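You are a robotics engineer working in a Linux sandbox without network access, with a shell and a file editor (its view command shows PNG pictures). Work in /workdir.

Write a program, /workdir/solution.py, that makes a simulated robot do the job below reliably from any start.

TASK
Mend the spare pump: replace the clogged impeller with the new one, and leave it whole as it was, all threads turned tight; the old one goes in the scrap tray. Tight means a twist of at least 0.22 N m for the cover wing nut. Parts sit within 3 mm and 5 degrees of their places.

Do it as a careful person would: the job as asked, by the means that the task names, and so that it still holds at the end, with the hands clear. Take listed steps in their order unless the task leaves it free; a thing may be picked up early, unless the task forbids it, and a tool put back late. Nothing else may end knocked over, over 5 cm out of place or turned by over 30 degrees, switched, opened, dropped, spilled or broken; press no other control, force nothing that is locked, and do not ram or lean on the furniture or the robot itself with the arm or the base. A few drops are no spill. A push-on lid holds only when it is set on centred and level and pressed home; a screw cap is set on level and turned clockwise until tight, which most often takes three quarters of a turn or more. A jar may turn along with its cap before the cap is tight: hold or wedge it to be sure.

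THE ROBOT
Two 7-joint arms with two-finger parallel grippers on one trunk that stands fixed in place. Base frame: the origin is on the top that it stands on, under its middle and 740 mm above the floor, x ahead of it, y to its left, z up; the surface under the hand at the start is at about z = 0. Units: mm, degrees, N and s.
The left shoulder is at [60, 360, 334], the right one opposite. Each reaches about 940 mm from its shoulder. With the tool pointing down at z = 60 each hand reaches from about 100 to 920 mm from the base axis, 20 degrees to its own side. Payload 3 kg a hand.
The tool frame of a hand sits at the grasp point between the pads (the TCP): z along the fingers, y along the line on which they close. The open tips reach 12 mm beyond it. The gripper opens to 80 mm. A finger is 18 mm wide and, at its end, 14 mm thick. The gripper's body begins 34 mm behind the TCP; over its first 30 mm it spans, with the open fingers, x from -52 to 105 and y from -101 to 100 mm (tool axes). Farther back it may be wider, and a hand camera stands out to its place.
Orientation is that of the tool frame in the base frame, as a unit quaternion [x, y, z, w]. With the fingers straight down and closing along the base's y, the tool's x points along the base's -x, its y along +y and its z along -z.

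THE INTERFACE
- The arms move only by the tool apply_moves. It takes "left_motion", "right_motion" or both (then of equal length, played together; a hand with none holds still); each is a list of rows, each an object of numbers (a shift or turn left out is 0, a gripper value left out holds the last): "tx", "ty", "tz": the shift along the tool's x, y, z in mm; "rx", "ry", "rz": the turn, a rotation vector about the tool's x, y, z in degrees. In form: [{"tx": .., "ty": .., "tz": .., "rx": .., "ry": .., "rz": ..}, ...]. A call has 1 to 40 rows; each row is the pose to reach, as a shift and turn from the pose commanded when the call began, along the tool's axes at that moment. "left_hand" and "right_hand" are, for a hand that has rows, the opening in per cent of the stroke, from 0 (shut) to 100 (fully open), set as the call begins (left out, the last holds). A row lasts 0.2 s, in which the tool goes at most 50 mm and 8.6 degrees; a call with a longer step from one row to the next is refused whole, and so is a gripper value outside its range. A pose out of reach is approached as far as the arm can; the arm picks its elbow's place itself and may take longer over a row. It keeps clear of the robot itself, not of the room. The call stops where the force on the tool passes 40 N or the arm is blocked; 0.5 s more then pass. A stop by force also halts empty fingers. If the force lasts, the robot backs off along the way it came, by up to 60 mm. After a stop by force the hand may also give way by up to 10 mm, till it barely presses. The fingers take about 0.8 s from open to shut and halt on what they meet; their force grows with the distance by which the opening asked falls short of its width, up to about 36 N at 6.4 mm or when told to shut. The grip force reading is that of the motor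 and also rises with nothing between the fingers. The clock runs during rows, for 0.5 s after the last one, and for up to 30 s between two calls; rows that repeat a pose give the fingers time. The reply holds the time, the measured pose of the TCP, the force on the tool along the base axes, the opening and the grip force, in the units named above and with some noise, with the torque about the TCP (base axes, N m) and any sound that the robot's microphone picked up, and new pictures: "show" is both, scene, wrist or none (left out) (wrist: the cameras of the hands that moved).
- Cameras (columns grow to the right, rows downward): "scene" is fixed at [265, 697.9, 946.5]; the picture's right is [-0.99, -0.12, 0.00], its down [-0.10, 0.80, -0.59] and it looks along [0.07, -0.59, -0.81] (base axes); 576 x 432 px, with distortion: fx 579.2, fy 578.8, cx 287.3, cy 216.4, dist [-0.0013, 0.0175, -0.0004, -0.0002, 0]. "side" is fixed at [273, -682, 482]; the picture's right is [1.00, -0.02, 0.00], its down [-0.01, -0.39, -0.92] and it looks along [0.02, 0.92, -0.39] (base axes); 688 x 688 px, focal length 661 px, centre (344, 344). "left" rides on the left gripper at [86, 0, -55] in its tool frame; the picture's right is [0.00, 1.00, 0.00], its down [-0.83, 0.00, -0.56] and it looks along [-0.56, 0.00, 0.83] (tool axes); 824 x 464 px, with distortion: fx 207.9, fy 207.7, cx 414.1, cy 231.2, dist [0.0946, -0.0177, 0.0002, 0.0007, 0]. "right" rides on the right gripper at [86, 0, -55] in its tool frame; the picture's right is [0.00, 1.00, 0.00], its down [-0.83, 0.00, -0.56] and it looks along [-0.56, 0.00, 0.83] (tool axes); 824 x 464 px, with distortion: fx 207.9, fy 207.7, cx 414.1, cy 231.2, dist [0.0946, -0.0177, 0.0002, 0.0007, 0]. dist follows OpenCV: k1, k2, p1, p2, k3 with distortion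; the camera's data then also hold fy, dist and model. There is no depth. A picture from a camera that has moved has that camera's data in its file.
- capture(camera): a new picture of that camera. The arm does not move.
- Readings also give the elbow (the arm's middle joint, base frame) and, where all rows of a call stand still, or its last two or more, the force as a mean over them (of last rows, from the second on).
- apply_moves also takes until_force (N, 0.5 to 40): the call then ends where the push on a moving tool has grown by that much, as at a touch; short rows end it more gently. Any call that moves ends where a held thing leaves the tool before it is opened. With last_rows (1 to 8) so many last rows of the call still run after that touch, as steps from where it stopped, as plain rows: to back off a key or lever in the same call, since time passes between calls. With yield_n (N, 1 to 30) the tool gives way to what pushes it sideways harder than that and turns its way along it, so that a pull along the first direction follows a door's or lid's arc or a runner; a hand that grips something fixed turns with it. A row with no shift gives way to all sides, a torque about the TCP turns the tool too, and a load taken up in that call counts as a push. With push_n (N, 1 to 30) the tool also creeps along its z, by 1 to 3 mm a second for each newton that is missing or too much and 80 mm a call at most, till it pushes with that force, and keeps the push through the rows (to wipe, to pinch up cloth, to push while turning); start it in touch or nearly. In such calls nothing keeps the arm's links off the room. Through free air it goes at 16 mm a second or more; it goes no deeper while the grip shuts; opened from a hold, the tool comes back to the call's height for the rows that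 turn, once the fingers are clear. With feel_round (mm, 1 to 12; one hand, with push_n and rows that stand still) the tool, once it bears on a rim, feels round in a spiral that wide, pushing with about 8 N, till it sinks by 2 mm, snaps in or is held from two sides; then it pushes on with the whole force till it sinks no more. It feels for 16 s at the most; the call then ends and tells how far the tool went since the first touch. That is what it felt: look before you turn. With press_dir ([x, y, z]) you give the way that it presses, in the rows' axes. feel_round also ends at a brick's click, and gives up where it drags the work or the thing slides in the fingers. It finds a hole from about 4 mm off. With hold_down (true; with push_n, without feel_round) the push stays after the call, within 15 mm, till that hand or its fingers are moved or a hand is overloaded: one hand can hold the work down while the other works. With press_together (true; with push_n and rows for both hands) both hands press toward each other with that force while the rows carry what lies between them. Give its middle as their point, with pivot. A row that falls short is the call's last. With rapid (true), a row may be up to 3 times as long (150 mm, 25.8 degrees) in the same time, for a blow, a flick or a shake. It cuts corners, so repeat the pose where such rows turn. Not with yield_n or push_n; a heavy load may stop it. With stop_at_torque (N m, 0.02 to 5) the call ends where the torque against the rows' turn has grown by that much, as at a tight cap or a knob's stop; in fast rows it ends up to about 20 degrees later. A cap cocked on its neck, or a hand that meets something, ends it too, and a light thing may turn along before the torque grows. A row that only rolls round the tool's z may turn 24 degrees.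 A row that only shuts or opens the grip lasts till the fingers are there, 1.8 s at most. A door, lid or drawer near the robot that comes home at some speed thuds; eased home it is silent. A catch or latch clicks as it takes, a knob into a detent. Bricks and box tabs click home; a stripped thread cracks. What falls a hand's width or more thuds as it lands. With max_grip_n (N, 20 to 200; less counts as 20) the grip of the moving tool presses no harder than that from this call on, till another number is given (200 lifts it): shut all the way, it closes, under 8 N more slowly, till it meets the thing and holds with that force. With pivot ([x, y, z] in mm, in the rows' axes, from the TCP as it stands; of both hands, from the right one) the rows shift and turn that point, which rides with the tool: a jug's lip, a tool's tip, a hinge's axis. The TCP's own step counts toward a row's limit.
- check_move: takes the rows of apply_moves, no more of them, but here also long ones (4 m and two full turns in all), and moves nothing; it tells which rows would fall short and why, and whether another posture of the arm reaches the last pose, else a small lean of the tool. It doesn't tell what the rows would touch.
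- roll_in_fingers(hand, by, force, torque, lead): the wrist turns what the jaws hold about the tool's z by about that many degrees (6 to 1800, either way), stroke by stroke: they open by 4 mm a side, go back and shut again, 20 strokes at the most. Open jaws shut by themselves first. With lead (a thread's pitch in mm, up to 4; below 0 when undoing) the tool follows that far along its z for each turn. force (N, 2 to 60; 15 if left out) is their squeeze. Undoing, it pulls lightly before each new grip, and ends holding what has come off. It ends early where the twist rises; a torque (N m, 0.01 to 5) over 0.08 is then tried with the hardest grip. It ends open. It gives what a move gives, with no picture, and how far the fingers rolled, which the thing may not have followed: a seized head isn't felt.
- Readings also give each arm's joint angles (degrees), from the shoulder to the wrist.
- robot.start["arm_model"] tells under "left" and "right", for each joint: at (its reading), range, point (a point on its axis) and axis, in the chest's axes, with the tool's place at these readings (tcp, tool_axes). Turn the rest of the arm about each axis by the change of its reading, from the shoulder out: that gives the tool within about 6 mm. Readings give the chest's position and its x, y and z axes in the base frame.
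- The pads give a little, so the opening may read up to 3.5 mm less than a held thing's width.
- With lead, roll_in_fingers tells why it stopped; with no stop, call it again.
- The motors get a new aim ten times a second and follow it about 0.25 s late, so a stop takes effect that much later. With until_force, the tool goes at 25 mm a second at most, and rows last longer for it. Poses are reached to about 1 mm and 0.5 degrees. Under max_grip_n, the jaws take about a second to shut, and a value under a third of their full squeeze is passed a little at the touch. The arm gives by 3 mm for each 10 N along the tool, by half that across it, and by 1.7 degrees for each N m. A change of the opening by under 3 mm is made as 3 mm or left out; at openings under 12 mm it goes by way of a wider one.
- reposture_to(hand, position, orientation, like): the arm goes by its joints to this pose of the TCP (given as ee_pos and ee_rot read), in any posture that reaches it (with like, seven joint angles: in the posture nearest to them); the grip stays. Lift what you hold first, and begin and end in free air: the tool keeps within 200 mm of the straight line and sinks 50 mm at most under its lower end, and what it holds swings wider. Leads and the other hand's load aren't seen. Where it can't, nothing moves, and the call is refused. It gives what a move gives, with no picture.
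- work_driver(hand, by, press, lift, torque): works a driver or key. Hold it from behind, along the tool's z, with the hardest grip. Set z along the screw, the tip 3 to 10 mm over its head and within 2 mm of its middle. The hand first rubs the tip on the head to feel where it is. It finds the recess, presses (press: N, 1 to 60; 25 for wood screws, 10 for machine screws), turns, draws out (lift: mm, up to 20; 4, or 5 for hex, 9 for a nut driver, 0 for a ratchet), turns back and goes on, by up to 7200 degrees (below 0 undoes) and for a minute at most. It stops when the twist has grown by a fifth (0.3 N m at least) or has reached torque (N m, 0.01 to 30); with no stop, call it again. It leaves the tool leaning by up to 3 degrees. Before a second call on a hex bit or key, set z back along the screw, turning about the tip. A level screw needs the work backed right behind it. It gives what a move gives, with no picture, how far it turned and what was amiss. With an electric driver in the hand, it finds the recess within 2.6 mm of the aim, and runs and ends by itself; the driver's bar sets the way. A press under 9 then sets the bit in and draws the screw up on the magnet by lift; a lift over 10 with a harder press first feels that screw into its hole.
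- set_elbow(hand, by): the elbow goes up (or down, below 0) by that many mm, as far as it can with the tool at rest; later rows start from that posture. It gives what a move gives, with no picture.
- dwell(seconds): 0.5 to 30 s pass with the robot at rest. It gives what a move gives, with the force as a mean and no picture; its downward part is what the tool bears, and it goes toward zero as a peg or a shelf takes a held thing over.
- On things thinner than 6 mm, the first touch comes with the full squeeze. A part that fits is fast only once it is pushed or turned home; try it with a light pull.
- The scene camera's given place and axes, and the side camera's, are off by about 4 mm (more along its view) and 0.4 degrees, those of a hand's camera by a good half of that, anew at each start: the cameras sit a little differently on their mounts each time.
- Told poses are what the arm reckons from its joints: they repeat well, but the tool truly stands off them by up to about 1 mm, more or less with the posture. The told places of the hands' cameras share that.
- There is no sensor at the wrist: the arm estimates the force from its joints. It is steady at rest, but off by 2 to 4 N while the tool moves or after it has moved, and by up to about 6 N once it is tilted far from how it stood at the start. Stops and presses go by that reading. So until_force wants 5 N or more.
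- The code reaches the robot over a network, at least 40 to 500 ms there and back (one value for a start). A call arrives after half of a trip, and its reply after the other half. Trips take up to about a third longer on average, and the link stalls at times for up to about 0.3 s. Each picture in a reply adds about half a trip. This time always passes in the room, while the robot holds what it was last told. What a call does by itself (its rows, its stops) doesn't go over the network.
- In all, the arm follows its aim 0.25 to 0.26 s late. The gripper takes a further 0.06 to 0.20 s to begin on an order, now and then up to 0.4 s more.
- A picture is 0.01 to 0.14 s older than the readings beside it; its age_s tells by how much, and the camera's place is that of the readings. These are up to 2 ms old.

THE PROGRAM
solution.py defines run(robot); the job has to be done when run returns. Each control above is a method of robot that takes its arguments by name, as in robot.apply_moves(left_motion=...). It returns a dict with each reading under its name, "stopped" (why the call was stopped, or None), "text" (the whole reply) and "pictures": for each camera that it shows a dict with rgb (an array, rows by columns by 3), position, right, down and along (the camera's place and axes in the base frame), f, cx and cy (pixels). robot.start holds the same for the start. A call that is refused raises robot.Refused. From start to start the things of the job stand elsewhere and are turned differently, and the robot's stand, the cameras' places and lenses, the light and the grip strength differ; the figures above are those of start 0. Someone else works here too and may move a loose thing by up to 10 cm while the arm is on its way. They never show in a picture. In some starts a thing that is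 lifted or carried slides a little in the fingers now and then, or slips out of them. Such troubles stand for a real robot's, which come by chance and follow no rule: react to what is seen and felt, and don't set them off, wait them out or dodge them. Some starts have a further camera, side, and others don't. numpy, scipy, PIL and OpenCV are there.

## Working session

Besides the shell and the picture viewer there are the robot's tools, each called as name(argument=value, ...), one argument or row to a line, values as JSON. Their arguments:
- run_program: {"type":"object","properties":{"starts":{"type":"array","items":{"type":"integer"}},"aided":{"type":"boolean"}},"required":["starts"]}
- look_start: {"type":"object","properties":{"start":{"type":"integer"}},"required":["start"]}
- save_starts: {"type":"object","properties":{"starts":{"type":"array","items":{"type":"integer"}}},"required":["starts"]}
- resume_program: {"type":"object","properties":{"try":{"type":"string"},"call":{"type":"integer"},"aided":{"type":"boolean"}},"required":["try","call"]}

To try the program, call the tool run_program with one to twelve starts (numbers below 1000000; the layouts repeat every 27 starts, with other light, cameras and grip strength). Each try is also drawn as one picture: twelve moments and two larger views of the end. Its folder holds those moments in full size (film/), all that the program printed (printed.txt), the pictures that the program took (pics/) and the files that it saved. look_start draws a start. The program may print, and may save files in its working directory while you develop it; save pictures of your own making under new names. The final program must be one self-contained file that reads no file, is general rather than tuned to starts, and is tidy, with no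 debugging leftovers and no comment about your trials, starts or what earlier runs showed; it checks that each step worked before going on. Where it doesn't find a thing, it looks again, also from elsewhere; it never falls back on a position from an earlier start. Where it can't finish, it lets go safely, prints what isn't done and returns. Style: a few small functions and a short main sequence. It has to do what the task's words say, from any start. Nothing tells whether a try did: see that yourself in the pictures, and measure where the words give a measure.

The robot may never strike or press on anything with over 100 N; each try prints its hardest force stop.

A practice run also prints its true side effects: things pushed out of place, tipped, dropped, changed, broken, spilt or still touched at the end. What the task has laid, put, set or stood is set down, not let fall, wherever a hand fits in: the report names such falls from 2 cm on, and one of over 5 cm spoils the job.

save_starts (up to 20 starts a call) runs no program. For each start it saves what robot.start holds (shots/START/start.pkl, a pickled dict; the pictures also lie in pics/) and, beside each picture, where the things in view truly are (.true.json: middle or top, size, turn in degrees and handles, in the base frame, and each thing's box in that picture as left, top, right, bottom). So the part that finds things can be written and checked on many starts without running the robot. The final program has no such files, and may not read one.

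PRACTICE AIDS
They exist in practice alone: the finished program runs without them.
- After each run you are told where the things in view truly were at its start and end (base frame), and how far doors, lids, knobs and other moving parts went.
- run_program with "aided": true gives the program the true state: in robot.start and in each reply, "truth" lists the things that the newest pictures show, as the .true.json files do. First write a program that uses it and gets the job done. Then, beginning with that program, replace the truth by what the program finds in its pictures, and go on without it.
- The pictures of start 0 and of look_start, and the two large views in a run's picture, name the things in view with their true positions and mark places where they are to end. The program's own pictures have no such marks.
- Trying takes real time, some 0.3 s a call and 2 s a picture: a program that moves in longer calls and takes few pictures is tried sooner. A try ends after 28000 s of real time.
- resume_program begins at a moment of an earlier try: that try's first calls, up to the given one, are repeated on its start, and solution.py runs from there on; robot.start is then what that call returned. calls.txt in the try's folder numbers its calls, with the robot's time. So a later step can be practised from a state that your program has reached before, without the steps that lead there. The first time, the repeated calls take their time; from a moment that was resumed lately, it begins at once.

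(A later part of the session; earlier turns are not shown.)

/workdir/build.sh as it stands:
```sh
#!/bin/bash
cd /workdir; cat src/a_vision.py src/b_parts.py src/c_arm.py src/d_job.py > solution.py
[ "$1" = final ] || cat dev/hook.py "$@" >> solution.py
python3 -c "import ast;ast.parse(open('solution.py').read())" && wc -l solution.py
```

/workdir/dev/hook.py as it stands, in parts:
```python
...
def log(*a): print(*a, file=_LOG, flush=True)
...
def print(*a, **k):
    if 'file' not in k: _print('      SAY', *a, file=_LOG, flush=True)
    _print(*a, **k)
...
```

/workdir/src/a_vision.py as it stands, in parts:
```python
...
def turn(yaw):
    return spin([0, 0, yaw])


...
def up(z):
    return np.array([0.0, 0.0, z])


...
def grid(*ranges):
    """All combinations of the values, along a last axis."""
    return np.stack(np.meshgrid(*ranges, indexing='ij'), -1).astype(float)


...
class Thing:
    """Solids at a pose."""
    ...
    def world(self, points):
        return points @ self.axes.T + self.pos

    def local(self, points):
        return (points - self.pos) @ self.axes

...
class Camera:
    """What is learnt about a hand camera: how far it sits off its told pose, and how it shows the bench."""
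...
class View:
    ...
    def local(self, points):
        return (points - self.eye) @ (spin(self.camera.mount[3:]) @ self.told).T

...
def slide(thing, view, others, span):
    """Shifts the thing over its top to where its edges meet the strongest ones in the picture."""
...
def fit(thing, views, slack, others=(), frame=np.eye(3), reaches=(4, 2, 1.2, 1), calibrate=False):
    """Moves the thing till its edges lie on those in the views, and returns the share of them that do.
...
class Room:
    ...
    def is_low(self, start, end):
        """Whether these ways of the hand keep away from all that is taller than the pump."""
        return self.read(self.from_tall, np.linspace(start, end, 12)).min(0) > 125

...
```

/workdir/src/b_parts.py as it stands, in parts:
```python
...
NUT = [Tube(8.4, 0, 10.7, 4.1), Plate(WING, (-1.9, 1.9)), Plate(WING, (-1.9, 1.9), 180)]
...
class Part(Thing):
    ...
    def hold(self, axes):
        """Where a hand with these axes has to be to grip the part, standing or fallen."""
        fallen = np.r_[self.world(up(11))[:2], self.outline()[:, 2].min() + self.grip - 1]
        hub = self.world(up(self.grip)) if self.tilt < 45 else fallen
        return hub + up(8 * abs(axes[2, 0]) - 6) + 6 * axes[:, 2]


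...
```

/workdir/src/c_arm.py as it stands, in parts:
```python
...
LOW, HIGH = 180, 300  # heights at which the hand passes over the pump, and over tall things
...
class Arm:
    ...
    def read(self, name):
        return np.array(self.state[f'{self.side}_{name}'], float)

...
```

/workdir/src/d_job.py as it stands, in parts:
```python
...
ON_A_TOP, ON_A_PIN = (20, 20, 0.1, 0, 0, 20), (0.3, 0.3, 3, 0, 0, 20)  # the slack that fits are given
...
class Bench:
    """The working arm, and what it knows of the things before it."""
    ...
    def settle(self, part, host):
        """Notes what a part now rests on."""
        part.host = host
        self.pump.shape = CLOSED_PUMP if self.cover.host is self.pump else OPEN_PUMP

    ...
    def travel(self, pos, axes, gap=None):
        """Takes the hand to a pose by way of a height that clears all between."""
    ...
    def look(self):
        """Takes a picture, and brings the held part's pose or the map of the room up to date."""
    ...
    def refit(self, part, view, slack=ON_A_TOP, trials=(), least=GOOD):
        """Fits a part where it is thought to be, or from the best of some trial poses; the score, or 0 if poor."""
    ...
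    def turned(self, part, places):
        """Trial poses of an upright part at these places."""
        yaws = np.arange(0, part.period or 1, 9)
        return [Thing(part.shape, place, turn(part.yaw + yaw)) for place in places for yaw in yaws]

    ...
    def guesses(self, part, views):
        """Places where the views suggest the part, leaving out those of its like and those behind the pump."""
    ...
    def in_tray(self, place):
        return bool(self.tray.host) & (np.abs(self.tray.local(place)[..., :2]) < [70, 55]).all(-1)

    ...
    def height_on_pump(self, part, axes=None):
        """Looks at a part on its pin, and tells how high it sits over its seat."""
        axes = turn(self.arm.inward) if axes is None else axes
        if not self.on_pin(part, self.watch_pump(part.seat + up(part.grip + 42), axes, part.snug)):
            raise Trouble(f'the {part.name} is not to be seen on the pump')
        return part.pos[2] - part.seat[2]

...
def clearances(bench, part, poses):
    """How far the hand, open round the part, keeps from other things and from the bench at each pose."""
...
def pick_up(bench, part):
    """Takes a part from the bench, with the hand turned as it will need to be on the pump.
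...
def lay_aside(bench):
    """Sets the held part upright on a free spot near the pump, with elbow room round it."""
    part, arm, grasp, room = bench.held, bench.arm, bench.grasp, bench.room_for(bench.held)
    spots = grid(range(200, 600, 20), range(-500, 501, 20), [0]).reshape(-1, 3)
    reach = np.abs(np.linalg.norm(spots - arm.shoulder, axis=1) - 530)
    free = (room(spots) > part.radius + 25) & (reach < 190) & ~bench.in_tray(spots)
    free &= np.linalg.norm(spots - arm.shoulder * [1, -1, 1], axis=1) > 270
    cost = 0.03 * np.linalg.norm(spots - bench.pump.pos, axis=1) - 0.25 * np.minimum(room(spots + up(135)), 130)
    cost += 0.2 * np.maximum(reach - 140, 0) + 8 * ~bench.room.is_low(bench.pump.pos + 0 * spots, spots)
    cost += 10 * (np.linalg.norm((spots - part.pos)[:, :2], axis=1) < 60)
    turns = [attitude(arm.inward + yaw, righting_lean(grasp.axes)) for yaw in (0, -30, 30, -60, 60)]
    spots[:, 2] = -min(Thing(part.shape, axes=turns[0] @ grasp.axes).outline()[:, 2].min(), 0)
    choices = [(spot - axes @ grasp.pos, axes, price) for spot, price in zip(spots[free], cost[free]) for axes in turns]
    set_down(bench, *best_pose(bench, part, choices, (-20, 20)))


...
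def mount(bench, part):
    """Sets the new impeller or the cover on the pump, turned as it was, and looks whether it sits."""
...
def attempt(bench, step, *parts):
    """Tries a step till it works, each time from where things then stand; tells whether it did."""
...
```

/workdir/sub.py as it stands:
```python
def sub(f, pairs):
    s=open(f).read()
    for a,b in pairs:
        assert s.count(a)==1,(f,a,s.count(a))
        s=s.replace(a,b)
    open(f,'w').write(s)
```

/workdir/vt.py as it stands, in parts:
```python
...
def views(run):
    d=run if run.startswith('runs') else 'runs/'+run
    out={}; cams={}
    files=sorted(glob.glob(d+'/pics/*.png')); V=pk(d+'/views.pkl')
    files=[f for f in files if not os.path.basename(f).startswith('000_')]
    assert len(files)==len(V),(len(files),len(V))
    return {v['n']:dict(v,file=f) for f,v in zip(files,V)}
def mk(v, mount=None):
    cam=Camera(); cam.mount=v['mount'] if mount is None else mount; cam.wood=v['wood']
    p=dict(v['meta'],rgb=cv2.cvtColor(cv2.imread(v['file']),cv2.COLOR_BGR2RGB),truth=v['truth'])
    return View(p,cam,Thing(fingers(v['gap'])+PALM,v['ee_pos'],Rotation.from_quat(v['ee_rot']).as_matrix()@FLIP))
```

View /workdir/v/a.png

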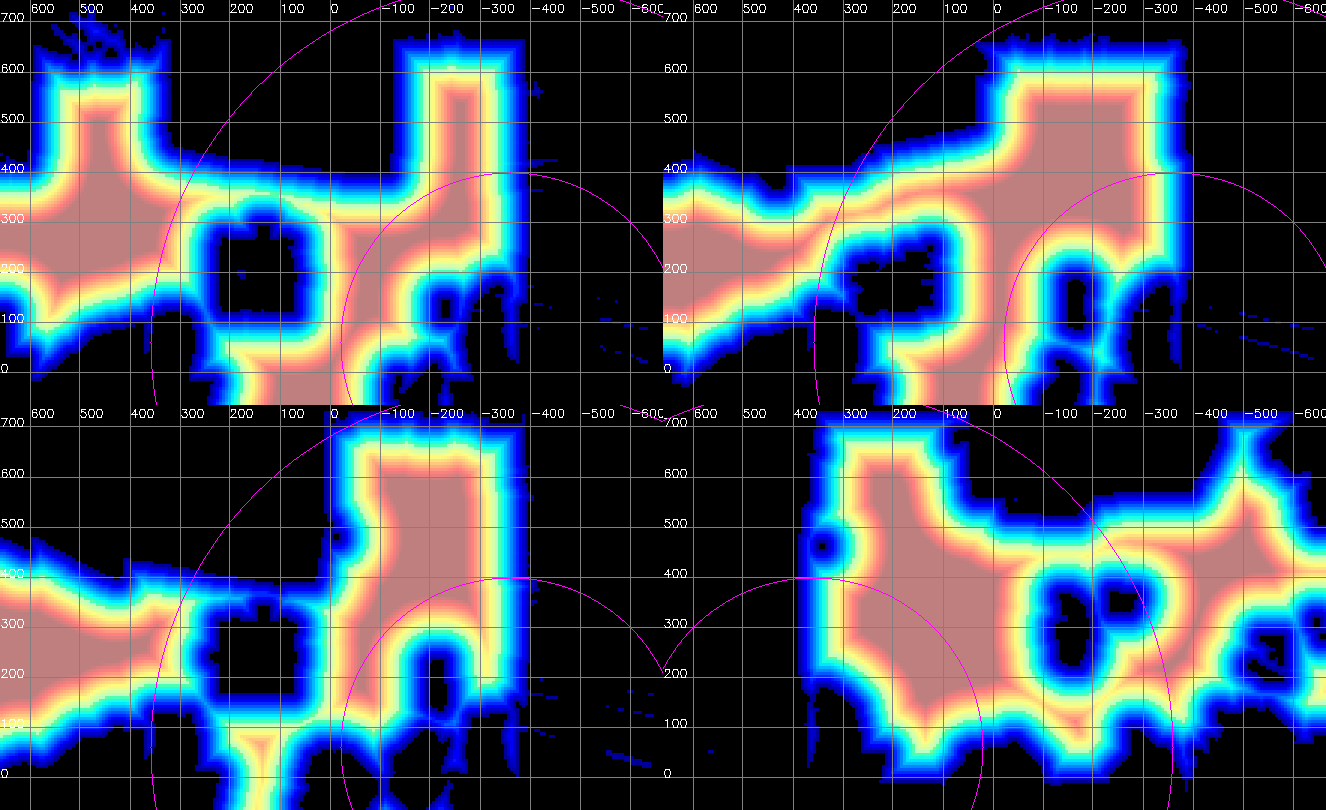

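```bash
cd /workdir && python3 - <<'E'
from sub import sub
sub('src/d_job.py', [("""    reach = np.abs(np.linalg.norm(spots - arm.shoulder, axis=1) - 530)
    free = (room(spots) > part.radius + 25) & (reach < 190) & ~bench.in_tray(spots)
""", """    reach, spare = np.abs(np.linalg.norm(spots - arm.shoulder, axis=1) - 510), room(spots) - part.radius
    free = (spare > 12) & (reach < 230) & ~bench.in_tray(spots)
"""),
("""    cost += 0.2 * np.maximum(reach - 140, 0) + 8 * ~bench.room.is_low(bench.pump.pos + 0 * spots, spots)
    cost += 10 * (np.linalg.norm((spots - part.pos)[:, :2], axis=1) < 60)
""", """    cost += 0.25 * np.maximum(reach - 130, 0) + 8 * ~bench.room.is_low(bench.pump.pos + 0 * spots, spots)
    cost += np.maximum(25 - spare, 0) + 10 * (np.linalg.norm((spots - part.pos)[:, :2], axis=1) < 60)
""")])
E
cat > dev/plan.py <<'E'

# ---- planning only: where would the parts be put, and how would they be taken again
def _vset(bench, pos, axes):
    part = bench.held
    part.pos, part.axes = (pos + axes @ bench.grasp.pos) * [1, 1, 0], turn(Thing([], axes=axes @ bench.grasp.axes).yaw)
    bench.settle(part, 'bench'); bench.held = None
def _vclose(bench, part, axes, slack=None):
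    hand = Thing([], part.hold(axes), axes)
    bench.held, bench.grasp = part, Thing([], hand.local(part.pos), hand.axes.T @ part.axes)
_out = []
_best2 = best_pose
def best_pose(bench, part, choices, sweeps=()):
    r = _best2(bench, part, choices, sweeps)
    _out.append(f"{part.name.split()[-1][:3]}{'v' if sweeps else '^'}{clearances(bench, part, [r])[0]:.0f}/{Thing([], axes=r[1]).tilt:.0f}" + (f"@{r[0][0]:.0f},{r[0][1]:.0f}r{np.linalg.norm((r[0]-bench.arm.shoulder)[:2]):.0f}" if sweeps else ''))
    return r
def _run(robot):
    global set_down, close_on
    bench = Bench(robot)
    for step in [(choose_arm,), (measure_pump,), (find, bench.tray), (find, bench.new)]:
        if not attempt(bench, *step): return
    bench.height_on_pump(bench.nuts[0]); bench.height_on_pump(bench.nuts[1]); bench.travel(bench.pump.world(up(LOW)), turn(bench.arm.inward)); bench.look()
    set_down, close_on, bench.locate = _vset, _vclose, lambda part: None
    try:
        for part in (*bench.nuts, bench.cover, bench.cap):
            _vclose(bench, part, turn(bench.arm.inward) if part not in bench.nuts else part.axes); bench.settle(part, 'hand'); lay_aside(bench)
        bench.old.pos = bench.tray.world(up(4)); bench.settle(bench.old, 'bench')
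        pick_up(bench, bench.new)
        lay_aside(bench); pick_up(bench, bench.new)
        bench.new.pos = bench.pump.world(bench.new.seat); bench.settle(bench.new, bench.pump); bench.held = None
        for part in (bench.cap, bench.cover, *bench.nuts):
            pick_up(bench, part); part.pos = bench.pump.world(part.seat); bench.settle(part, bench.pump); bench.held = None
    except Trouble as t: _out.append(str(t))
    log('PLAN', *_out)
E
./build.sh dev/plan.py; awk 'length>120 {print FILENAME": "FNR}' src/*.py
```

```text
1389 solution.py
```

run_program(
  starts=[272,270,271,273,274,275,276,277,278],
  aided=true,
)

```text
start 272: the program ran to its end; ended at 82 s after 101 calls; force stops 0; side effects: none; picture: runs/057_start272/film.png
truly, at the start (base frame, mm): new impeller middle [139.0, -84.0, 15.0], turned -174.0 degrees; pump cover middle [195.0, 150.0, 106.0], turned -90.0 degrees; shaft cap middle [195.0, 150.0, 105.0], turned -90.0 degrees; cover wing nut middle [195.0, 218.0, 105.0], turned -90.0 degrees; cover wing nut middle [195.0, 82.0, 105.0], turned -90.0 degrees; scrap top [260.0, -103.0, 4.0], turned -92.0 degrees; pump leaflet middle [522.0, 96.0, 133.0], turned -98.0 degrees
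truly, at the end (base frame, mm): new impeller middle [139.0, -84.0, 15.0], turned -174.0 degrees; pump cover middle [195.0, 150.0, 106.0], turned -90.0 degrees; shaft cap middle [195.0, 150.0, 105.0], turned -90.0 degrees; cover wing nut middle [195.0, 218.0, 105.0], turned -90.0 degrees; cover wing nut middle [195.0, 82.0, 105.0], turned -90.0 degrees; scrap top [260.0, -103.0, 4.0], turned -92.0 degrees; spare pump body middle [208.0, 150.0, 53.0], turned -90.0 degrees; scrap tray middle [260.0, -103.0, 14.0], turned -92.0 degrees; pump leaflet middle [522.0, 96.0, 133.0], turned -98.0 degrees; penlight middle [140.0, -210.0, 11.0], turned 1.0 degrees; grease tub middle [-20.0, -170.0, 35.0], turned -86.0 degrees

start 270: the program ran to its end; ended at 92 s after 87 calls; force stops 0; side effects: none; picture: runs/057_start270/film.png
truly, at the start (base frame, mm): new impeller middle [138.0, -53.0, 15.0], turned -27.0 degrees; pump cover middle [245.0, 150.0, 106.0], turned -90.0 degrees; cover wing nut middle [245.0, 218.0, 105.0], turned -90.0 degrees; cover wing nut middle [245.0, 82.0, 105.0], turned -90.0 degrees; scrap top [307.0, -58.0, 4.0], turned -76.0 degrees; pump leaflet middle [567.0, 267.0, 133.0], turned -73.0 degrees
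truly, at the end (base frame, mm): new impeller middle [138.0, -53.0, 15.0], turned -27.0 degrees; pump cover middle [245.0, 150.0, 106.0], turned -90.0 degrees; shaft cap middle [245.0, 150.0, 105.0], turned -90.0 degrees; cover wing nut middle [245.0, 218.0, 105.0], turned -90.0 degrees; cover wing nut middle [245.0, 82.0, 105.0], turned -90.0 degrees; scrap top [307.0, -58.0, 4.0], turned -76.0 degrees; spare pump body middle [258.0, 150.0, 53.0], turned -90.0 degrees; scrap tray middle [307.0, -58.0, 14.0], turned -76.0 degrees; pump leaflet middle [567.0, 267.0, 133.0], turned -73.0 degrees; penlight middle [190.0, -210.0, 11.0], turned 1.0 degrees; grease tub middle [30.0, -170.0, 35.0], turned -86.0 degrees

start 271: the program ran to its end; ended at 85 s after 91 calls; force stops 0; side effects: none; picture: runs/057_start271/film.png
truly, at the start (base frame, mm): new impeller middle [124.0, 36.0, 15.0], turned 54.0 degrees; pump cover middle [295.0, 200.0, 106.0], turned -90.0 degrees; shaft cap middle [295.0, 200.0, 105.0], turned -90.0 degrees; cover wing nut middle [295.0, 268.0, 105.0], turned -90.0 degrees; cover wing nut middle [295.0, 132.0, 105.0], turned -90.0 degrees; scrap top [438.0, -15.0, 4.0], turned -92.0 degrees; pump leaflet middle [622.0, 198.0, 133.0], turned -91.0 degrees; scrap tray middle [438.0, -15.0, 14.0], turned -92.0 degrees; spare pump body middle [308.0, 200.0, 53.0], turned -90.0 degrees
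truly, at the end (base frame, mm): new impeller middle [124.0, 36.0, 15.0], turned 54.0 degrees; pump cover middle [295.0, 200.0, 106.0], turned -90.0 degrees; shaft cap middle [295.0, 200.0, 105.0], turned -90.0 degrees; cover wing nut middle [295.0, 268.0, 105.0], turned -90.0 degrees; cover wing nut middle [295.0, 132.0, 105.0], turned -90.0 degrees; scrap top [438.0, -15.0, 4.0], turned -92.0 degrees; spare pump body middle [308.0, 200.0, 53.0], turned -90.0 degrees; scrap tray middle [438.0, -15.0, 14.0], turned -92.0 degrees; pump leaflet middle [622.0, 198.0, 133.0], turned -91.0 degrees; penlight middle [240.0, -160.0, 11.0], turned 1.0 degrees; grease tub middle [80.0, -120.0, 35.0], turned -86.0 degrees

start 273: the program ran to its end; ended at 83 s after 87 calls; force stops 0; side effects: none; picture: runs/057_start273/film.png
truly, at the start (base frame, mm): new impeller middle [223.0, -61.0, 15.0], turned -81.0 degrees; pump cover middle [295.0, 150.0, 106.0], turned -90.0 degrees; shaft cap middle [295.0, 150.0, 105.0], turned -90.0 degrees; cover wing nut middle [295.0, 218.0, 105.0], turned -90.0 degrees; cover wing nut middle [295.0, 82.0, 105.0], turned -90.0 degrees; scrap top [427.0, -68.0, 4.0], turned -85.0 degrees; pump leaflet middle [648.0, 115.0, 133.0], turned -84.0 degrees; scrap tray middle [427.0, -68.0, 14.0], turned -85.0 degrees; spare pump body middle [308.0, 150.0, 53.0], turned -90.0 degrees
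truly, at the end (base frame, mm): new impeller middle [223.0, -61.0, 15.0], turned -81.0 degrees; pump cover middle [295.0, 150.0, 106.0], turned -90.0 degrees; shaft cap middle [295.0, 150.0, 105.0], turned -90.0 degrees; cover wing nut middle [295.0, 218.0, 105.0], turned -90.0 degrees; cover wing nut middle [295.0, 82.0, 105.0], turned -90.0 degrees; scrap top [427.0, -68.0, 4.0], turned -85.0 degrees; spare pump body middle [308.0, 150.0, 53.0], turned -90.0 degrees; scrap tray middle [427.0, -68.0, 14.0], turned -85.0 degrees; pump leaflet middle [648.0, 115.0, 133.0], turned -84.0 degrees; penlight middle [240.0, -210.0, 11.0], turned 1.0 degrees; grease tub middle [80.0, -170.0, 35.0], turned -86.0 degrees

start 274: the program ran to its end; ended at 93 s after 87 calls; force stops 0; side effects: none; picture: runs/057_start274/film.png
truly, at the start (base frame, mm): new impeller middle [218.0, 48.0, 15.0], turned -136.0 degrees; pump cover middle [245.0, 200.0, 106.0], turned -90.0 degrees; cover wing nut middle [245.0, 268.0, 105.0], turned -90.0 degrees; cover wing nut middle [245.0, 132.0, 105.0], turned -90.0 degrees; scrap top [345.0, -30.0, 4.0], turned -90.0 degrees; pump leaflet middle [577.0, 207.0, 133.0], turned -75.0 degrees; scrap tray middle [345.0, -30.0, 14.0], turned -90.0 degrees
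truly, at the end (base frame, mm): new impeller middle [218.0, 48.0, 15.0], turned -136.0 degrees; pump cover middle [245.0, 200.0, 106.0], turned -90.0 degrees; shaft cap middle [245.0, 200.0, 105.0], turned -90.0 degrees; cover wing nut middle [245.0, 268.0, 105.0], turned -90.0 degrees; cover wing nut middle [245.0, 132.0, 105.0], turned -90.0 degrees; scrap top [345.0, -30.0, 4.0], turned -90.0 degrees; spare pump body middle [258.0, 200.0, 53.0], turned -90.0 degrees; scrap tray middle [345.0, -30.0, 14.0], turned -90.0 degrees; pump leaflet middle [577.0, 207.0, 133.0], turned -75.0 degrees; penlight middle [190.0, -160.0, 11.0], turned 1.0 degrees; grease tub middle [30.0, -120.0, 35.0], turned -86.0 degrees

start 275: the program ran to its end; ended at 99 s after 102 calls; force stops 0; side effects: none; picture: runs/057_start275/film.png
truly, at the start (base frame, mm): new impeller middle [239.0, 53.0, 15.0], turned 13.0 degrees; pump cover middle [295.0, 200.0, 106.0], turned -90.0 degrees; shaft cap middle [295.0, 200.0, 105.0], turned -90.0 degrees; cover wing nut middle [295.0, 268.0, 105.0], turned -90.0 degrees; cover wing nut middle [295.0, 132.0, 105.0], turned -90.0 degrees; scrap top [409.0, -72.0, 4.0], turned -106.0 degrees; pump leaflet middle [532.0, 278.0, 133.0], turned -94.0 degrees; spare pump body middle [308.0, 200.0, 53.0], turned -90.0 degrees; scrap tray middle [409.0, -72.0, 14.0], turned -106.0 degrees
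truly, at the end (base frame, mm): new impeller middle [239.0, 53.0, 15.0], turned 13.0 degrees; pump cover middle [295.0, 200.0, 106.0], turned -90.0 degrees; shaft cap middle [295.0, 200.0, 105.0], turned -90.0 degrees; cover wing nut middle [295.0, 268.0, 105.0], turned -90.0 degrees; cover wing nut middle [295.0, 132.0, 105.0], turned -90.0 degrees; scrap top [409.0, -72.0, 4.0], turned -106.0 degrees; spare pump body middle [308.0, 200.0, 53.0], turned -90.0 degrees; pump leaflet middle [532.0, 278.0, 133.0], turned -94.0 degrees; scrap tray middle [409.0, -72.0, 14.0], turned -106.0 degrees; penlight middle [240.0, -160.0, 11.0], turned 1.0 degrees; grease tub middle [80.0, -120.0, 35.0], turned -86.0 degrees

start 276: the program ran to its end; ended at 76 s after 91 calls; force stops 0; side effects: none; picture: runs/057_start276/film.png
truly, at the start (base frame, mm): new impeller middle [248.0, 4.0, 15.0], turned -107.0 degrees; pump cover middle [295.0, 200.0, 106.0], turned -90.0 degrees; shaft cap middle [295.0, 200.0, 105.0], turned -90.0 degrees; cover wing nut middle [295.0, 268.0, 105.0], turned -90.0 degrees; cover wing nut middle [295.0, 132.0, 105.0], turned -90.0 degrees; scrap top [472.0, -34.0, 4.0], turned -76.0 degrees; pump leaflet middle [579.0, 325.0, 133.0], turned -92.0 degrees; scrap tray middle [472.0, -34.0, 14.0], turned -76.0 degrees; spare pump body middle [308.0, 200.0, 53.0], turned -90.0 degrees
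truly, at the end (base frame, mm): new impeller middle [248.0, 4.0, 15.0], turned -107.0 degrees; pump cover middle [295.0, 200.0, 106.0], turned -90.0 degrees; shaft cap middle [295.0, 200.0, 105.0], turned -90.0 degrees; cover wing nut middle [295.0, 268.0, 105.0], turned -90.0 degrees; cover wing nut middle [295.0, 132.0, 105.0], turned -90.0 degrees; scrap top [472.0, -34.0, 4.0], turned -76.0 degrees; spare pump body middle [308.0, 200.0, 53.0], turned -90.0 degrees; pump leaflet middle [579.0, 325.0, 133.0], turned -92.0 degrees; scrap tray middle [472.0, -34.0, 14.0], turned -76.0 degrees; penlight middle [240.0, -160.0, 11.0], turned 1.0 degrees; grease tub middle [80.0, -120.0, 35.0], turned -86.0 degrees

start 277: the program ran to its end; ended at 95 s after 87 calls; force stops 0; side effects: none; picture: runs/057_start277/film.png
truly, at the start (base frame, mm): new impeller middle [119.0, -11.0, 15.0], turned -34.0 degrees; pump cover middle [195.0, 200.0, 106.0], turned -90.0 degrees; shaft cap middle [195.0, 200.0, 105.0], turned -90.0 degrees; cover wing nut middle [195.0, 268.0, 105.0], turned -90.0 degrees; cover wing nut middle [195.0, 132.0, 105.0], turned -90.0 degrees; scrap top [272.0, 10.0, 4.0], turned -96.0 degrees; pump leaflet middle [557.0, 267.0, 133.0], turned -79.0 degrees; scrap tray middle [272.0, 10.0, 14.0], turned -96.0 degrees
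truly, at the end (base frame, mm): new impeller middle [119.0, -11.0, 15.0], turned -34.0 degrees; pump cover middle [195.0, 200.0, 106.0], turned -90.0 degrees; shaft cap middle [195.0, 200.0, 105.0], turned -90.0 degrees; cover wing nut middle [195.0, 268.0, 105.0], turned -90.0 degrees; cover wing nut middle [195.0, 132.0, 105.0], turned -90.0 degrees; scrap top [272.0, 10.0, 4.0], turned -96.0 degrees; spare pump body middle [208.0, 200.0, 53.0], turned -90.0 degrees; scrap tray middle [272.0, 10.0, 14.0], turned -96.0 degrees; pump leaflet middle [557.0, 267.0, 133.0], turned -79.0 degrees; penlight middle [140.0, -160.0, 11.0], turned 1.0 degrees; grease tub middle [-20.0, -120.0, 35.0], turned -86.0 degrees

start 278: the program ran to its end; ended at 286 s after 229 calls; force stops 0; side effects: none; picture: runs/057_start278/film.png
truly, at the start (base frame, mm): new impeller middle [237.0, 44.0, 15.0], turned 10.0 degrees; pump cover middle [295.0, 200.0, 106.0], turned -90.0 degrees; shaft cap middle [295.0, 200.0, 105.0], turned -90.0 degrees; cover wing nut middle [295.0, 268.0, 105.0], turned -90.0 degrees; cover wing nut middle [295.0, 132.0, 105.0], turned -90.0 degrees; scrap top [403.0, -18.0, 4.0], turned -86.0 degrees; pump leaflet middle [604.0, 200.0, 133.0], turned -91.0 degrees; scrap tray middle [403.0, -18.0, 14.0], turned -86.0 degrees
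truly, at the end (base frame, mm): new impeller middle [237.0, 44.0, 15.0], turned 10.0 degrees; pump cover middle [295.0, 200.0, 106.0], turned -90.0 degrees; shaft cap middle [295.0, 200.0, 105.0], turned -90.0 degrees; cover wing nut middle [295.0, 268.0, 105.0], turned -90.0 degrees; cover wing nut middle [295.0, 132.0, 105.0], turned -90.0 degrees; scrap top [403.0, -18.0, 4.0], turned -86.0 degrees; spare pump body middle [308.0, 200.0, 53.0], turned -90.0 degrees; scrap tray middle [403.0, -18.0, 14.0], turned -86.0 degrees; pump leaflet middle [604.0, 200.0, 133.0], turned -91.0 degrees; penlight middle [240.0, -160.0, 11.0], turned 1.0 degrees; grease tub middle [80.0, -120.0, 35.0], turned -86.0 degrees
Trouble: the pump is nowhere to be seen
Trouble: the pump is nowhere to be seen
```

```bash
cd /workdir; for r in runs/057_start*; do echo ${r#*start} $(grep -hE "PLAN|Error" $r/log.txt | cut -c6-) $(tail -1 $r/log.txt); done
```

```text
270 nutv24/0@500,-100r511 nutv28/0@440,-180r420 covv24/0@580,-180r550 capv16/0@440,-60r484 imp^12/0 impv25/0@480,-260r432 imp^25/0 cap^16/0 cov^24/0 nut^24/0 nut^28/0 END cpu 14
271 nutv22/0@260,-20r394 nutv26/0@400,-180r385 covv31/0@480,-240r437 capv17/0@320,0r444 imp^7/22 impv22/22@239,58r455 imp^18/0 cap^17/0 cov^33/0 nut^22/0 nut^26/0 END cpu 13
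272 nutv16/0@280,20r439 nutv19/0@320,280r691 covv26/0@420,-260r374 capv15/0@540,-280r487 imp^11/22 impv4/22@560,-338r500 imp^11/12 cap^21/0 cov^26/0 nut^16/0 nut^19/0 END cpu 13
273 nutv32/0@420,-220r386 nutv24/0@500,-260r451 covv32/0@340,320r735 capv17/0@300,-40r400 imp^29/0 impv27/0@300,-120r339 imp^27/0 cap^17/0 cov^32/0 nut^24/0 nut^25/0 END cpu 13
274 nutv29/0@460,-160r447 nutv31/0@420,-240r379 covv25/0@520,-240r475 capv23/0@380,-160r377 imp^15/0 impv24/0@220,-60r340 imp^24/0 cap^23/0 cov^33/0 nut^29/0 nut^39/0 END cpu 13
275 nutv17/0@280,-40r388 nutv13/0@220,-20r376 covv38/0@560,-120r555 capv34/0@420,-240r379 imp^24/0 impv31/0@500,-260r451 imp^32/0 cap^34/0 cov^46/0 nut^10/0 nut^18/0 END cpu 13
276 nutv18/0@320,-60r397 nutv18/0@340,0r456 covv36/0@420,-240r379 capv17/0@360,-120r384 imp^40/0 impv27/0@540,-240r495 imp^36/0 cap^17/0 cov^46/0 nut^18/0 nut^18/0 END cpu 13
277 nutv24/0@440,-80r472 nutv25/0@380,-140r388 covv37/0@520,-160r502 capv22/0@380,-60r439 imp^-2/22 impv23/22@419,-242r378 imp^46/0 cap^22/0 cov^42/0 nut^24/0 nut^40/0 END cpu 14
278 nutv17/0@260,-40r377 nutv26/0@400,-180r385 covv26/0@460,-260r412 capv17/0@300,-80r369 imp^33/0 impv30/0@540,-160r520 imp^33/0 cap^17/0 cov^58/0 nut^18/0 nut^26/0 END cpu 30
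```

```bash
cd /workdir && grep -nE "FIT|SAY|CAL|look>look|>look " runs/057_start278/log.txt | sed -E "s/ F=.*//; s/ +/ /g" | cut -c1-150 | head -60; ls runs/057_start278/pics | head -20
```

```text
5:#5 12.2 choose_arm>look p=[300.0, 230.0, 399.5] y=-89.8 t=0.1
6:#6 14.0 choose_arm>look p=[300.3, -229.6, 399.4] y=90.2 t=0.2
12:#14 32.6 look_from>look>look p=[296.7, 207.4, 300.9] y=90.0 t=0.3
13: FIT pump q=0.58 POOR n=20 at [0. 0. 0.] yaw=0.0 tilt=0.0 err=[-295. -200. 0.] eyaw=0 tilt=0 !!
15:#17 39.6 look_from>look>look p=[522.8, 85.0, 300.0] y=90.1 t=0.1
16: FIT pump q=0.44 POOR n=20 at [0. 0. 0.] yaw=0.0 tilt=0.0 err=[-295. -200. 0.] eyaw=0 tilt=0 !!
18:#20 46.9 locate>look>look p=[299.5, -149.5, 399.6] y=90.1 t=0.1
20:#23 53.3 look_from>look>look p=[548.5, 232.0, 300.8] y=90.0 t=0.0
21: FIT pump q=0.40 POOR n=20 at [0. 0. 0.] yaw=0.0 tilt=0.0 err=[-295. -200. 0.] eyaw=0 tilt=0 !!
23:#26 61.4 locate>look>look p=[419.3, 0.5, 399.6] y=-0.3 t=0.2
30:#34 70.2 locate>look>look p=[299.9, 199.1, 399.9] y=90.2 t=0.1
32:#37 76.5 locate>look>look p=[350.2, 299.7, 399.5] y=0.1 t=0.5
34:#40 83.3 locate>look>look p=[348.4, -249.7, 399.5] y=0.1 t=0.2
37:#44 92.2 look_from>look>look p=[483.1, 278.3, 302.4] y=89.7 t=0.1
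38: FIT pump q=0.32 POOR n=20 at [0. 0. 0.] yaw=0.0 tilt=0.0 err=[-295. -200. 0.] eyaw=0 tilt=0 !!
40:#47 100.5 locate>look>look p=[299.7, 99.1, 398.3] y=180.0 t=0.3
41: SAY Trouble: the pump is nowhere to be seen
44:#52 109.3 look_from>look>look p=[297.5, 207.9, 300.5] y=90.1 t=0.5
45: FIT pump q=0.59 POOR n=20 at [0. 0. 0.] yaw=0.0 tilt=0.0 err=[-295. -200. 0.] eyaw=0 tilt=0 !!
47:#55 116.5 look_from>look>look p=[522.7, 85.0, 300.7] y=90.2 t=0.3
48: FIT pump q=0.44 POOR n=20 at [0. 0. 0.] yaw=0.0 tilt=0.0 err=[-295. -200. 0.] eyaw=0 tilt=0 !!
50:#58 124.1 locate>look>look p=[298.9, -149.7, 400.2] y=90.2 t=0.3
52:#61 131.9 look_from>look>look p=[549.5, 231.4, 298.7] y=89.7 t=0.0
53: FIT pump q=0.39 POOR n=20 at [0. 0. 0.] yaw=0.0 tilt=0.0 err=[-295. -200. 0.] eyaw=0 tilt=0 !!
55:#64 139.9 locate>look>look p=[420.4, -0.4, 400.6] y=0.0 t=0.1
62:#72 148.7 locate>look>look p=[300.2, 200.0, 399.4] y=89.8 t=0.3
64:#75 154.9 locate>look>look p=[349.1, 300.3, 400.5] y=0.5 t=0.0
66:#78 163.4 locate>look>look p=[347.8, -250.6, 398.8] y=-0.1 t=0.2
73:#87 182.7 look_from>look>look p=[480.6, 276.9, 299.5] y=89.9 t=0.2
74: FIT pump q=0.35 POOR n=20 at [0. 0. 0.] yaw=0.0 tilt=0.0 err=[-295. -200. 0.] eyaw=0 tilt=0 !!
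76:#90 191.4 locate>look>look p=[300.5, 100.3, 401.1] y=-179.8 t=0.2
77: SAY Trouble: the pump is nowhere to be seen
80:#95 199.9 look_from>look>look p=[298.1, 207.7, 299.3] y=90.2 t=0.4
81: FIT pump q=0.60 n=20 at [295.5 199.4 0. ] yaw=0.3 tilt=0.0 err=[ 0.5 -0.6 0. ] eyaw=0 tilt=0
83:#98 205.4 measure_pump>look>look p=[294.7, 199.2, 300.3] y=89.7 t=0.3
85:#101 211.1 measure_pump>look>look p=[295.4, 199.2, 179.9] y=10.1 t=0.4
87:#104 217.0 measure_pump>look>look p=[295.4, 199.0, 179.7] y=90.1 t=0.4
89:#107 222.6 measure_pump>look>look p=[295.5, 199.9, 180.2] y=169.8 t=0.2
90: CAL q=0.88 [-0.94, -3.87, 7.26, -0.07, -0.22, -0.17]
93:#111 231.2 look_from>look>look p=[407.5, -14.7, 300.2] y=89.8 t=0.3
101:#121 251.2 look_from>look>look p=[239.0, 52.3, 186.3] y=90.4 t=0.3
102: FIT new impeller q=0.79 n=7 at [237.1 44.6 0. ] yaw=-28.1 tilt=0.0 err=[0.1 0.6 0. ] eyaw=0 tilt=0
105:#124 258.9 look_from>look>look p=[295.1, 268.2, 150.4] y=89.9 t=0.4
106: FIT pump q=0.91 n=0 at [295.1 199.9 0. ] yaw=0.1 tilt=0.0 err=[ 0.1 -0.1 0. ] eyaw=0 tilt=0
107: FIT wing nut q=0.78 n=40 at [294.8 268. 93.3] yaw=89.5 tilt=0.0 err=[-0.2 -0. -0.7] eyaw=-0 tilt=0
111:#128 268.0 look_from>look>look p=[294.5, 131.9, 149.8] y=89.8 t=0.3
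112: FIT pump q=0.77 n=0 at [295.1 199.4 0. ] yaw=0.1 tilt=0.0 err=[ 0.1 -0.6 0. ] eyaw=0 tilt=0
113: FIT wing nut q=0.82 n=40 at [295.3 131.4 94. ] yaw=90.1 tilt=0.0 err=[ 0.3 -0.6 0. ] eyaw=0 tilt=0
116:#131 274.4 look>look p=[294.6, 199.0, 180.3] y=90.4 t=0.2
000_left.json
000_left.png
000_right.json
000_right.png
000_scene.json
000_scene.png
000_side.json
000_side.png
010_left.json
010_left.png
013_right.json
013_right.png
030_right.json
030_right.png
036_right.json
036_right.png
042_right.json
042_right.png
048_right.json
048_right.png
```

```bash
cd /workdir && cat t27.py | head -40; grep -h "CAL q" runs/0[345]*/log.txt | sed -E 's/.*CAL q=//; s/[][,]//g' | sort -u | python3 -c "
import sys,numpy as np
a=np.array([[float(x) for x in l.split()] for l in sys.stdin]); np.set_printoptions(precision=2,suppress=True)
print(len(a)); print(a.std(0), np.abs(a).max(0), a.min(0))"; for r in runs/05[67]*; do grep -m1 "FIT pump" $r/log.txt | awk '{printf "%s ", $3}'; done
```

```text
from vt import *
exec(open('src/c_arm.py').read()); exec(open('src/d_job.py').read())
V = views('054_start250')
class B(Bench):
    def __init__(s):
        global Arm
        A = Arm; Arm = lambda *a: None
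        Bench.__init__(s, None); Arm = A
for n in (204, 212, 219, 226):
    b = B(); v = mk(V[n])
    b.pump.pos, b.pump.host, b.pump.shape = np.array([195., 200, 0]), 'bench', OPEN_PUMP
    b.tray.pos, b.tray.axes, b.tray.host = np.array([272., 10, 0]), turn(-96), 'bench'
    t = time.time(); g = [p for p in b.guesses(b.cover, [v]) if np.linalg.norm(p - v.hand.pos * [1, 1, 0]) < 170]
    r = b.recognise(b.cover, v, g)
    print(n, np.round(g).tolist(), r, b.cover.world(up(25.5)), b.cover.yaw, b.cover.tilt, round(b.refit(b.cover, v, least=0), 2), round(time.time() - t, 1))
for n in (204, 212):
    v = mk(V[n]); g = [np.array([282., 38, 0])]
    for name, step, ways, tilts, reaches in (('a', 2, 60, (15,), (4, 2, 1.2)), ('b', 1, 60, (15,), (4, 2, 1.2)), ('c', 2, 60, (15,), (6, 4, 4, 2, 1.2)), ('d', 1, 90, (12,), (6, 4, 2, 1.2)), ('e', 2, 60, (15,), (8, 6, 4, 3, 2, 1.2)), ('f', 1, 360, (1,), (8, 6, 4, 3, 2, 1.2))):
        t = time.time()
        T = [Thing(b.cover.shape, l.pos + up(12), spin(k * turn(w)[:, 0]) @ l.axes) for l in b.turned(b.cover, g)[::step] for w in range(0, 360, ways) for k in tilts]
        for x in T: slide(x, v, b.others(b.cover), 20)
        S = np.array([fit(x, [v], ASLANT, b.others(b.cover), np.eye(3), reaches) for x in T]); x = T[S.argmax()]
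        print(n, name, len(T), np.sort(S)[::-1][:6], x.world(up(25.5)), round(x.yaw), round(x.tilt), round(time.time() - t, 1))
96
[0.02 1.29 1.37 2.52 0.15 0.11 0.09] [0.93 4.   3.87 7.26 0.44 0.27 0.2 ] [ 0.82 -2.32 -3.87 -5.85 -0.29 -0.27 -0.2 ]
q=0.89 q=0.88 q=0.87 q=0.90 q=0.88 q=0.89 q=0.92 q=0.79 q=0.91 q=0.88 q=0.71 q=0.75 q=0.87 q=0.88 q=0.89 q=0.89 q=0.90 q=0.88 q=0.85 q=0.89 q=0.58 
```

```bash
cd /workdir && cat > t29.py <<'E'
from vt import *
exec(open('src/c_arm.py').read()); exec(open('src/d_job.py').read())
class B(Bench):
    def __init__(s):
        global Arm
        A = Arm; Arm = lambda *a: None
        Bench.__init__(s, None); Arm = A
def first(v, slack):
    b=B(); g=[p for p in b.guesses(b.pump,[v]) if np.linalg.norm(p-v.hand.pos*[1,1,0])<170]
    T=b.turned(b.pump,g)
    for t in T: slide(t,v,[],20)
    q=b.refit(b.pump,v,slack,T,0.01) if T else 0
    return q,b.pump
V=views('057_start278')
for n in (14,17,23,44):
    v=mk(V[n],np.zeros(6)); print(n,[(round(q,2),p.pos.round(1).tolist()) for z in (0.1,2,8) for q,p in [first(v,(20,20,z,0,0,20))]])
rng=np.random.default_rng(0)
for run in ('057_start278','057_start271','057_start272','057_start277','056_start283','056_start292','056_start295'):
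    V=views(run); ns=[n for n in V if 'measure_pump' in V[n]['who']]; n0=max(n for n in V if n<ns[0])
    true=V[max(V)]['mount']; T=[t for t in V[ns[0]]['truth'] if t['name']=='pump cover'][0]['centre']
    for k in range(3):
        off=np.array([5,5,10])*rng.choice([-1,1],3); cam=Camera(); cam.wood=V[n0]['wood']; W=[]
        for n in (n0,*ns):
            v=mk(V[n]); v.camera=cam; v.picture=dict(v.picture,position=v.picture['position']+(true[:3]-off)@v.told); W.append(v)
        out=[]
        for z,reaches in ((0.1,(5,3,2,1.2,1)),(8,(5,3,2,1.2,1)),(8,(8,5,3,2,1.2,1))):
            cam.mount=np.zeros(6); q,p=first(W[0],(20,20,z,0,0,20))
            seen=Thing(p.shape,p.pos*[1,1,0],p.axes); nuts=[Thing(NUT,seen.world(np.array([0,y,94.])),seen.axes@turn(90)) for y in (68,-68)]
            c=fit(seen,W[1:],ON_A_TOP,nuts,reaches=reaches,calibrate=True)
            out.append(f'q{q:.2f} c{c:.2f} e{np.abs(cam.mount[:3]-off).max():.1f}')
        print(run,off,out)
E
time python3 t29.py
```

```text
14 [(np.float32(0.58), [295.3, 199.6, 0.0]), (np.float32(0.88), [295.4, 199.3, 8.3]), (np.float32(0.87), [295.4, 199.3, 8.3])]
17 [(np.float32(0.44), [545.6, 232.4, 0.0]), (np.float32(0.47), [545.7, 235.3, -5.0]), (np.float32(0.48), [546.0, 239.2, -10.6])]
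23 [(np.float32(0.4), [550.7, 238.4, 0.0]), (np.float32(0.41), [550.8, 238.3, 3.4]), (np.float32(0.4), [550.9, 238.1, 4.8])]
44 [(np.float32(0.32), [560.6, 244.4, 0.0]), (np.float32(0.31), [555.2, 242.2, -1.5]), (np.float32(0.31), [555.3, 242.2, -1.8])]
057_start278 [ 5  5 10] ['q0.69 c0.59 e5.9', 'q0.88 c0.59 e5.9', 'q0.88 c0.58 e5.1']
057_start278 [ -5  -5 -10] ['q0.66 c0.54 e6.4', 'q0.88 c0.54 e6.5', 'q0.88 c0.56 e4.7']
057_start278 [ -5  -5 -10] ['q0.66 c0.54 e6.4', 'q0.88 c0.54 e6.5', 'q0.88 c0.56 e4.7']
057_start271 [ 5  5 10] ['q0.67 c0.57 e6.1', 'q0.88 c0.57 e6.1', 'q0.88 c0.57 e5.8']
057_start271 [ 5  5 10] ['q0.67 c0.57 e6.1', 'q0.88 c0.57 e6.1', 'q0.88 c0.57 e5.8']
057_start271 [ 5  5 10] ['q0.67 c0.57 e6.1', 'q0.88 c0.57 e6.1', 'q0.88 c0.57 e5.8']
057_start272 [  5   5 -10] ['q0.61 c0.46 e6.6', 'q0.92 c0.45 e6.7', 'q0.92 c0.62 e1.4']
057_start272 [  5   5 -10] ['q0.61 c0.46 e6.6', 'q0.92 c0.45 e6.7', 'q0.92 c0.62 e1.4']
057_start272 [-5  5 10] ['q0.70 c0.57 e6.6', 'q0.92 c0.57 e6.7', 'q0.92 c0.57 e6.0']
057_start277 [-5  5 10] ['q0.66 c0.54 e6.6', 'q0.91 c0.53 e6.7', 'q0.91 c0.54 e5.5']
057_start277 [  5  -5 -10] ['q0.72 c0.55 e4.0', 'q0.91 c0.55 e4.0', 'q0.91 c0.59 e2.8']
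057_start277 [ 5 -5 10] ['q0.60 c0.61 e1.7', 'q0.91 c0.61 e1.7', 'q0.91 c0.85 e0.1']
056_start283 [ -5  -5 -10] ['q0.70 c0.56 e4.6', 'q0.89 c0.55 e4.7', 'q0.89 c0.61 e2.7']
056_start283 [ -5  -5 -10] ['q0.70 c0.56 e4.6', 'q0.89 c0.55 e4.7', 'q0.89 c0.61 e2.7']
056_start283 [ -5  -5 -10] ['q0.70 c0.56 e4.6', 'q0.89 c0.55 e4.7', 'q0.89 c0.61 e2.7']
056_start292 [ 5  5 10] ['q0.71 c0.54 e6.0', 'q0.90 c0.54 e6.0', 'q0.90 c0.57 e5.5']
056_start292 [-5  5 10] ['q0.71 c0.53 e6.2', 'q0.90 c0.53 e6.2', 'q0.90 c0.55 e5.0']
056_start292 [-5 -5 10] ['q0.59 c0.67 e1.1', 'q0.90 c0.72 e0.8', 'q0.90 c0.87 e0.1']
056_start295 [  5   5 -10] ['q0.61 c0.47 e4.7', 'q0.88 c0.47 e4.7', 'q0.88 c0.90 e0.2']
056_start295 [ 5  5 10] ['q0.77 c0.59 e5.5', 'q0.88 c0.58 e5.2', 'q0.88 c0.58 e4.9']
056_start295 [ 5  5 10] ['q0.77 c0.59 e5.5', 'q0.88 c0.58 e5.2', 'q0.88 c0.58 e4.9']
real	2m39.063s
user	3m6.773s
sys	0m1.060s
```

```bash
cd /workdir && cat > t30.py <<'E'
exec(open('t29.py').read().split("V=views('057_start278')")[0])
import sys
rng=np.random.default_rng(int(sys.argv[1]))
for run in sys.argv[2:]:
    V=views(run); ns=[n for n in V if 'measure_pump' in V[n]['who']]; n0=max(n for n in V if n<ns[0])
    true=V[max(V)]['mount']
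    for size in ([3,3,6],[4,4,0],[5,5,10]):
        off=np.array(size)*rng.choice([-1,1],3); cam=Camera(); cam.wood=V[n0]['wood']; W=[]
        for n in (n0,*ns):
            v=mk(V[n]); v.camera=cam; v.picture=dict(v.picture,position=v.picture['position']+(true[:3]-off)@v.told); W.append(v)
        q,p=first(W[0],(20,20,8,0,0,20)); out=[]
        for mode in 'ab':
          t=time.time()
          for k,m in enumerate(grid((0,-3,3),(0,-3,3),(0,),[0],[0],[0]).reshape(-1,6)):
            cam.mount=m+np.r_[W[0].told@up(-p.pos[2]),0,0,0]
            seen=Thing(p.shape,p.pos*[1,1,0]+m[:3]@W[0].told*[1,1,0],p.axes); nuts=[Thing(NUT,seen.world(np.array([0,y,94.])),seen.axes@turn(90)) for y in (68,-68)]
            c=fit(seen,W[1:],ON_A_TOP,nuts,reaches=(5,3,2,1.2,1) if mode=='a' else (8,8,5,5,3,2,1.2,1),calibrate=True)
            if c>0.78: break
          out.append(f'k{k} c{c:.2f} e{np.abs(cam.mount[:3]-off).max():.1f} {time.time()-t:.0f}s')
        print(run,off,f'q{q:.2f}',out,flush=True)
E
(python3 t30.py 1 057_start278 057_start271 & python3 t30.py 2 057_start272 057_start277 & python3 t30.py 3 056_start283 056_start292 & python3 t30.py 4 056_start295 056_start286; wait); nproc
```

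```text
057_start278 [-3  3  6] q0.88 ['k2 c0.88 e0.0 5s', 'k0 c0.87 e0.0 3s']
056_start283 [ 3 -3 -6] q0.89 ['k1 c0.87 e0.1 4s', 'k0 c0.87 e0.1 4s']
057_start272 [ 3 -3 -6] q0.92 ['k1 c0.91 e0.1 4s', 'k0 c0.90 e0.1 3s']
056_start295 [3 3 6] q0.88 ['k2 c0.90 e0.1 6s', 'k0 c0.90 e0.1 2s']
057_start272 [-4 -4  0] q0.92 ['k0 c0.91 e0.1 2s', 'k0 c0.91 e0.1 3s']
056_start283 [-4 -4  0] q0.89 ['k0 c0.88 e0.1 2s', 'k0 c0.88 e0.1 3s']
056_start295 [4 4 0] q0.88 ['k2 c0.90 e0.1 5s', 'k0 c0.90 e0.1 3s']
057_start278 [ 4 -4  0] q0.88 ['k6 c0.88 e0.1 11s', 'k0 c0.87 e0.1 3s']
056_start283 [  5   5 -10] q0.89 ['k6 c0.87 e0.1 13s', 'k0 c0.86 e0.1 3s']
057_start272 [ -5  -5 -10] q0.92 ['k8 c0.56 e8.8 14s', 'k0 c0.91 e0.1 3s']
056_start295 [  5  -5 -10] q0.88 ['k8 c0.55 e10.1 17s', 'k1 c0.90 e0.2 6s']
057_start278 [  5   5 -10] q0.88 ['k6 c0.88 e0.1 14s', 'k0 c0.87 e0.1 3s']
056_start292 [-3 -3 -6] q0.90 ['k1 c0.87 e0.0 4s', 'k0 c0.87 e0.0 3s']
056_start286 [ 3 -3 -6] q0.91 ['k1 c0.88 e0.1 4s', 'k0 c0.87 e0.1 4s']
057_start271 [-3  3 -6] q0.88 ['k0 c0.89 e0.1 2s', 'k0 c0.89 e0.1 4s']
056_start292 [ 4 -4  0] q0.90 ['k1 c0.86 e0.1 5s', 'k0 c0.86 e0.1 3s']
057_start277 [3 3 6] q0.91 ['k8 c0.85 e0.0 16s', 'k0 c0.85 e0.1 3s']
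057_start277 [ 4 -4  0] q0.91 ['k0 c0.85 e0.1 2s', 'k0 c0.85 e0.1 4s']
057_start271 [-4  4  0] q0.88 ['k2 c0.89 e0.1 6s', 'k0 c0.89 e0.1 3s']
056_start286 [4 4 0] q0.91 ['k2 c0.87 e0.1 6s', 'k0 c0.87 e0.1 4s']
057_start277 [ -5   5 -10] q0.91 ['k0 c0.85 e0.1 2s', 'k0 c0.85 e0.1 4s']
056_start292 [-5  5 10] q0.90 ['k8 c0.55 e7.6 14s', 'k2 c0.86 e0.1 7s']
056_start286 [-5  5 10] q0.91 ['k8 c0.57 e7.4 14s', 'k2 c0.88 e0.1 6s']
057_start271 [-5  5 10] q0.88 ['k8 c0.57 e8.4 15s', 'k2 c0.88 e0.2 6s']
2
```

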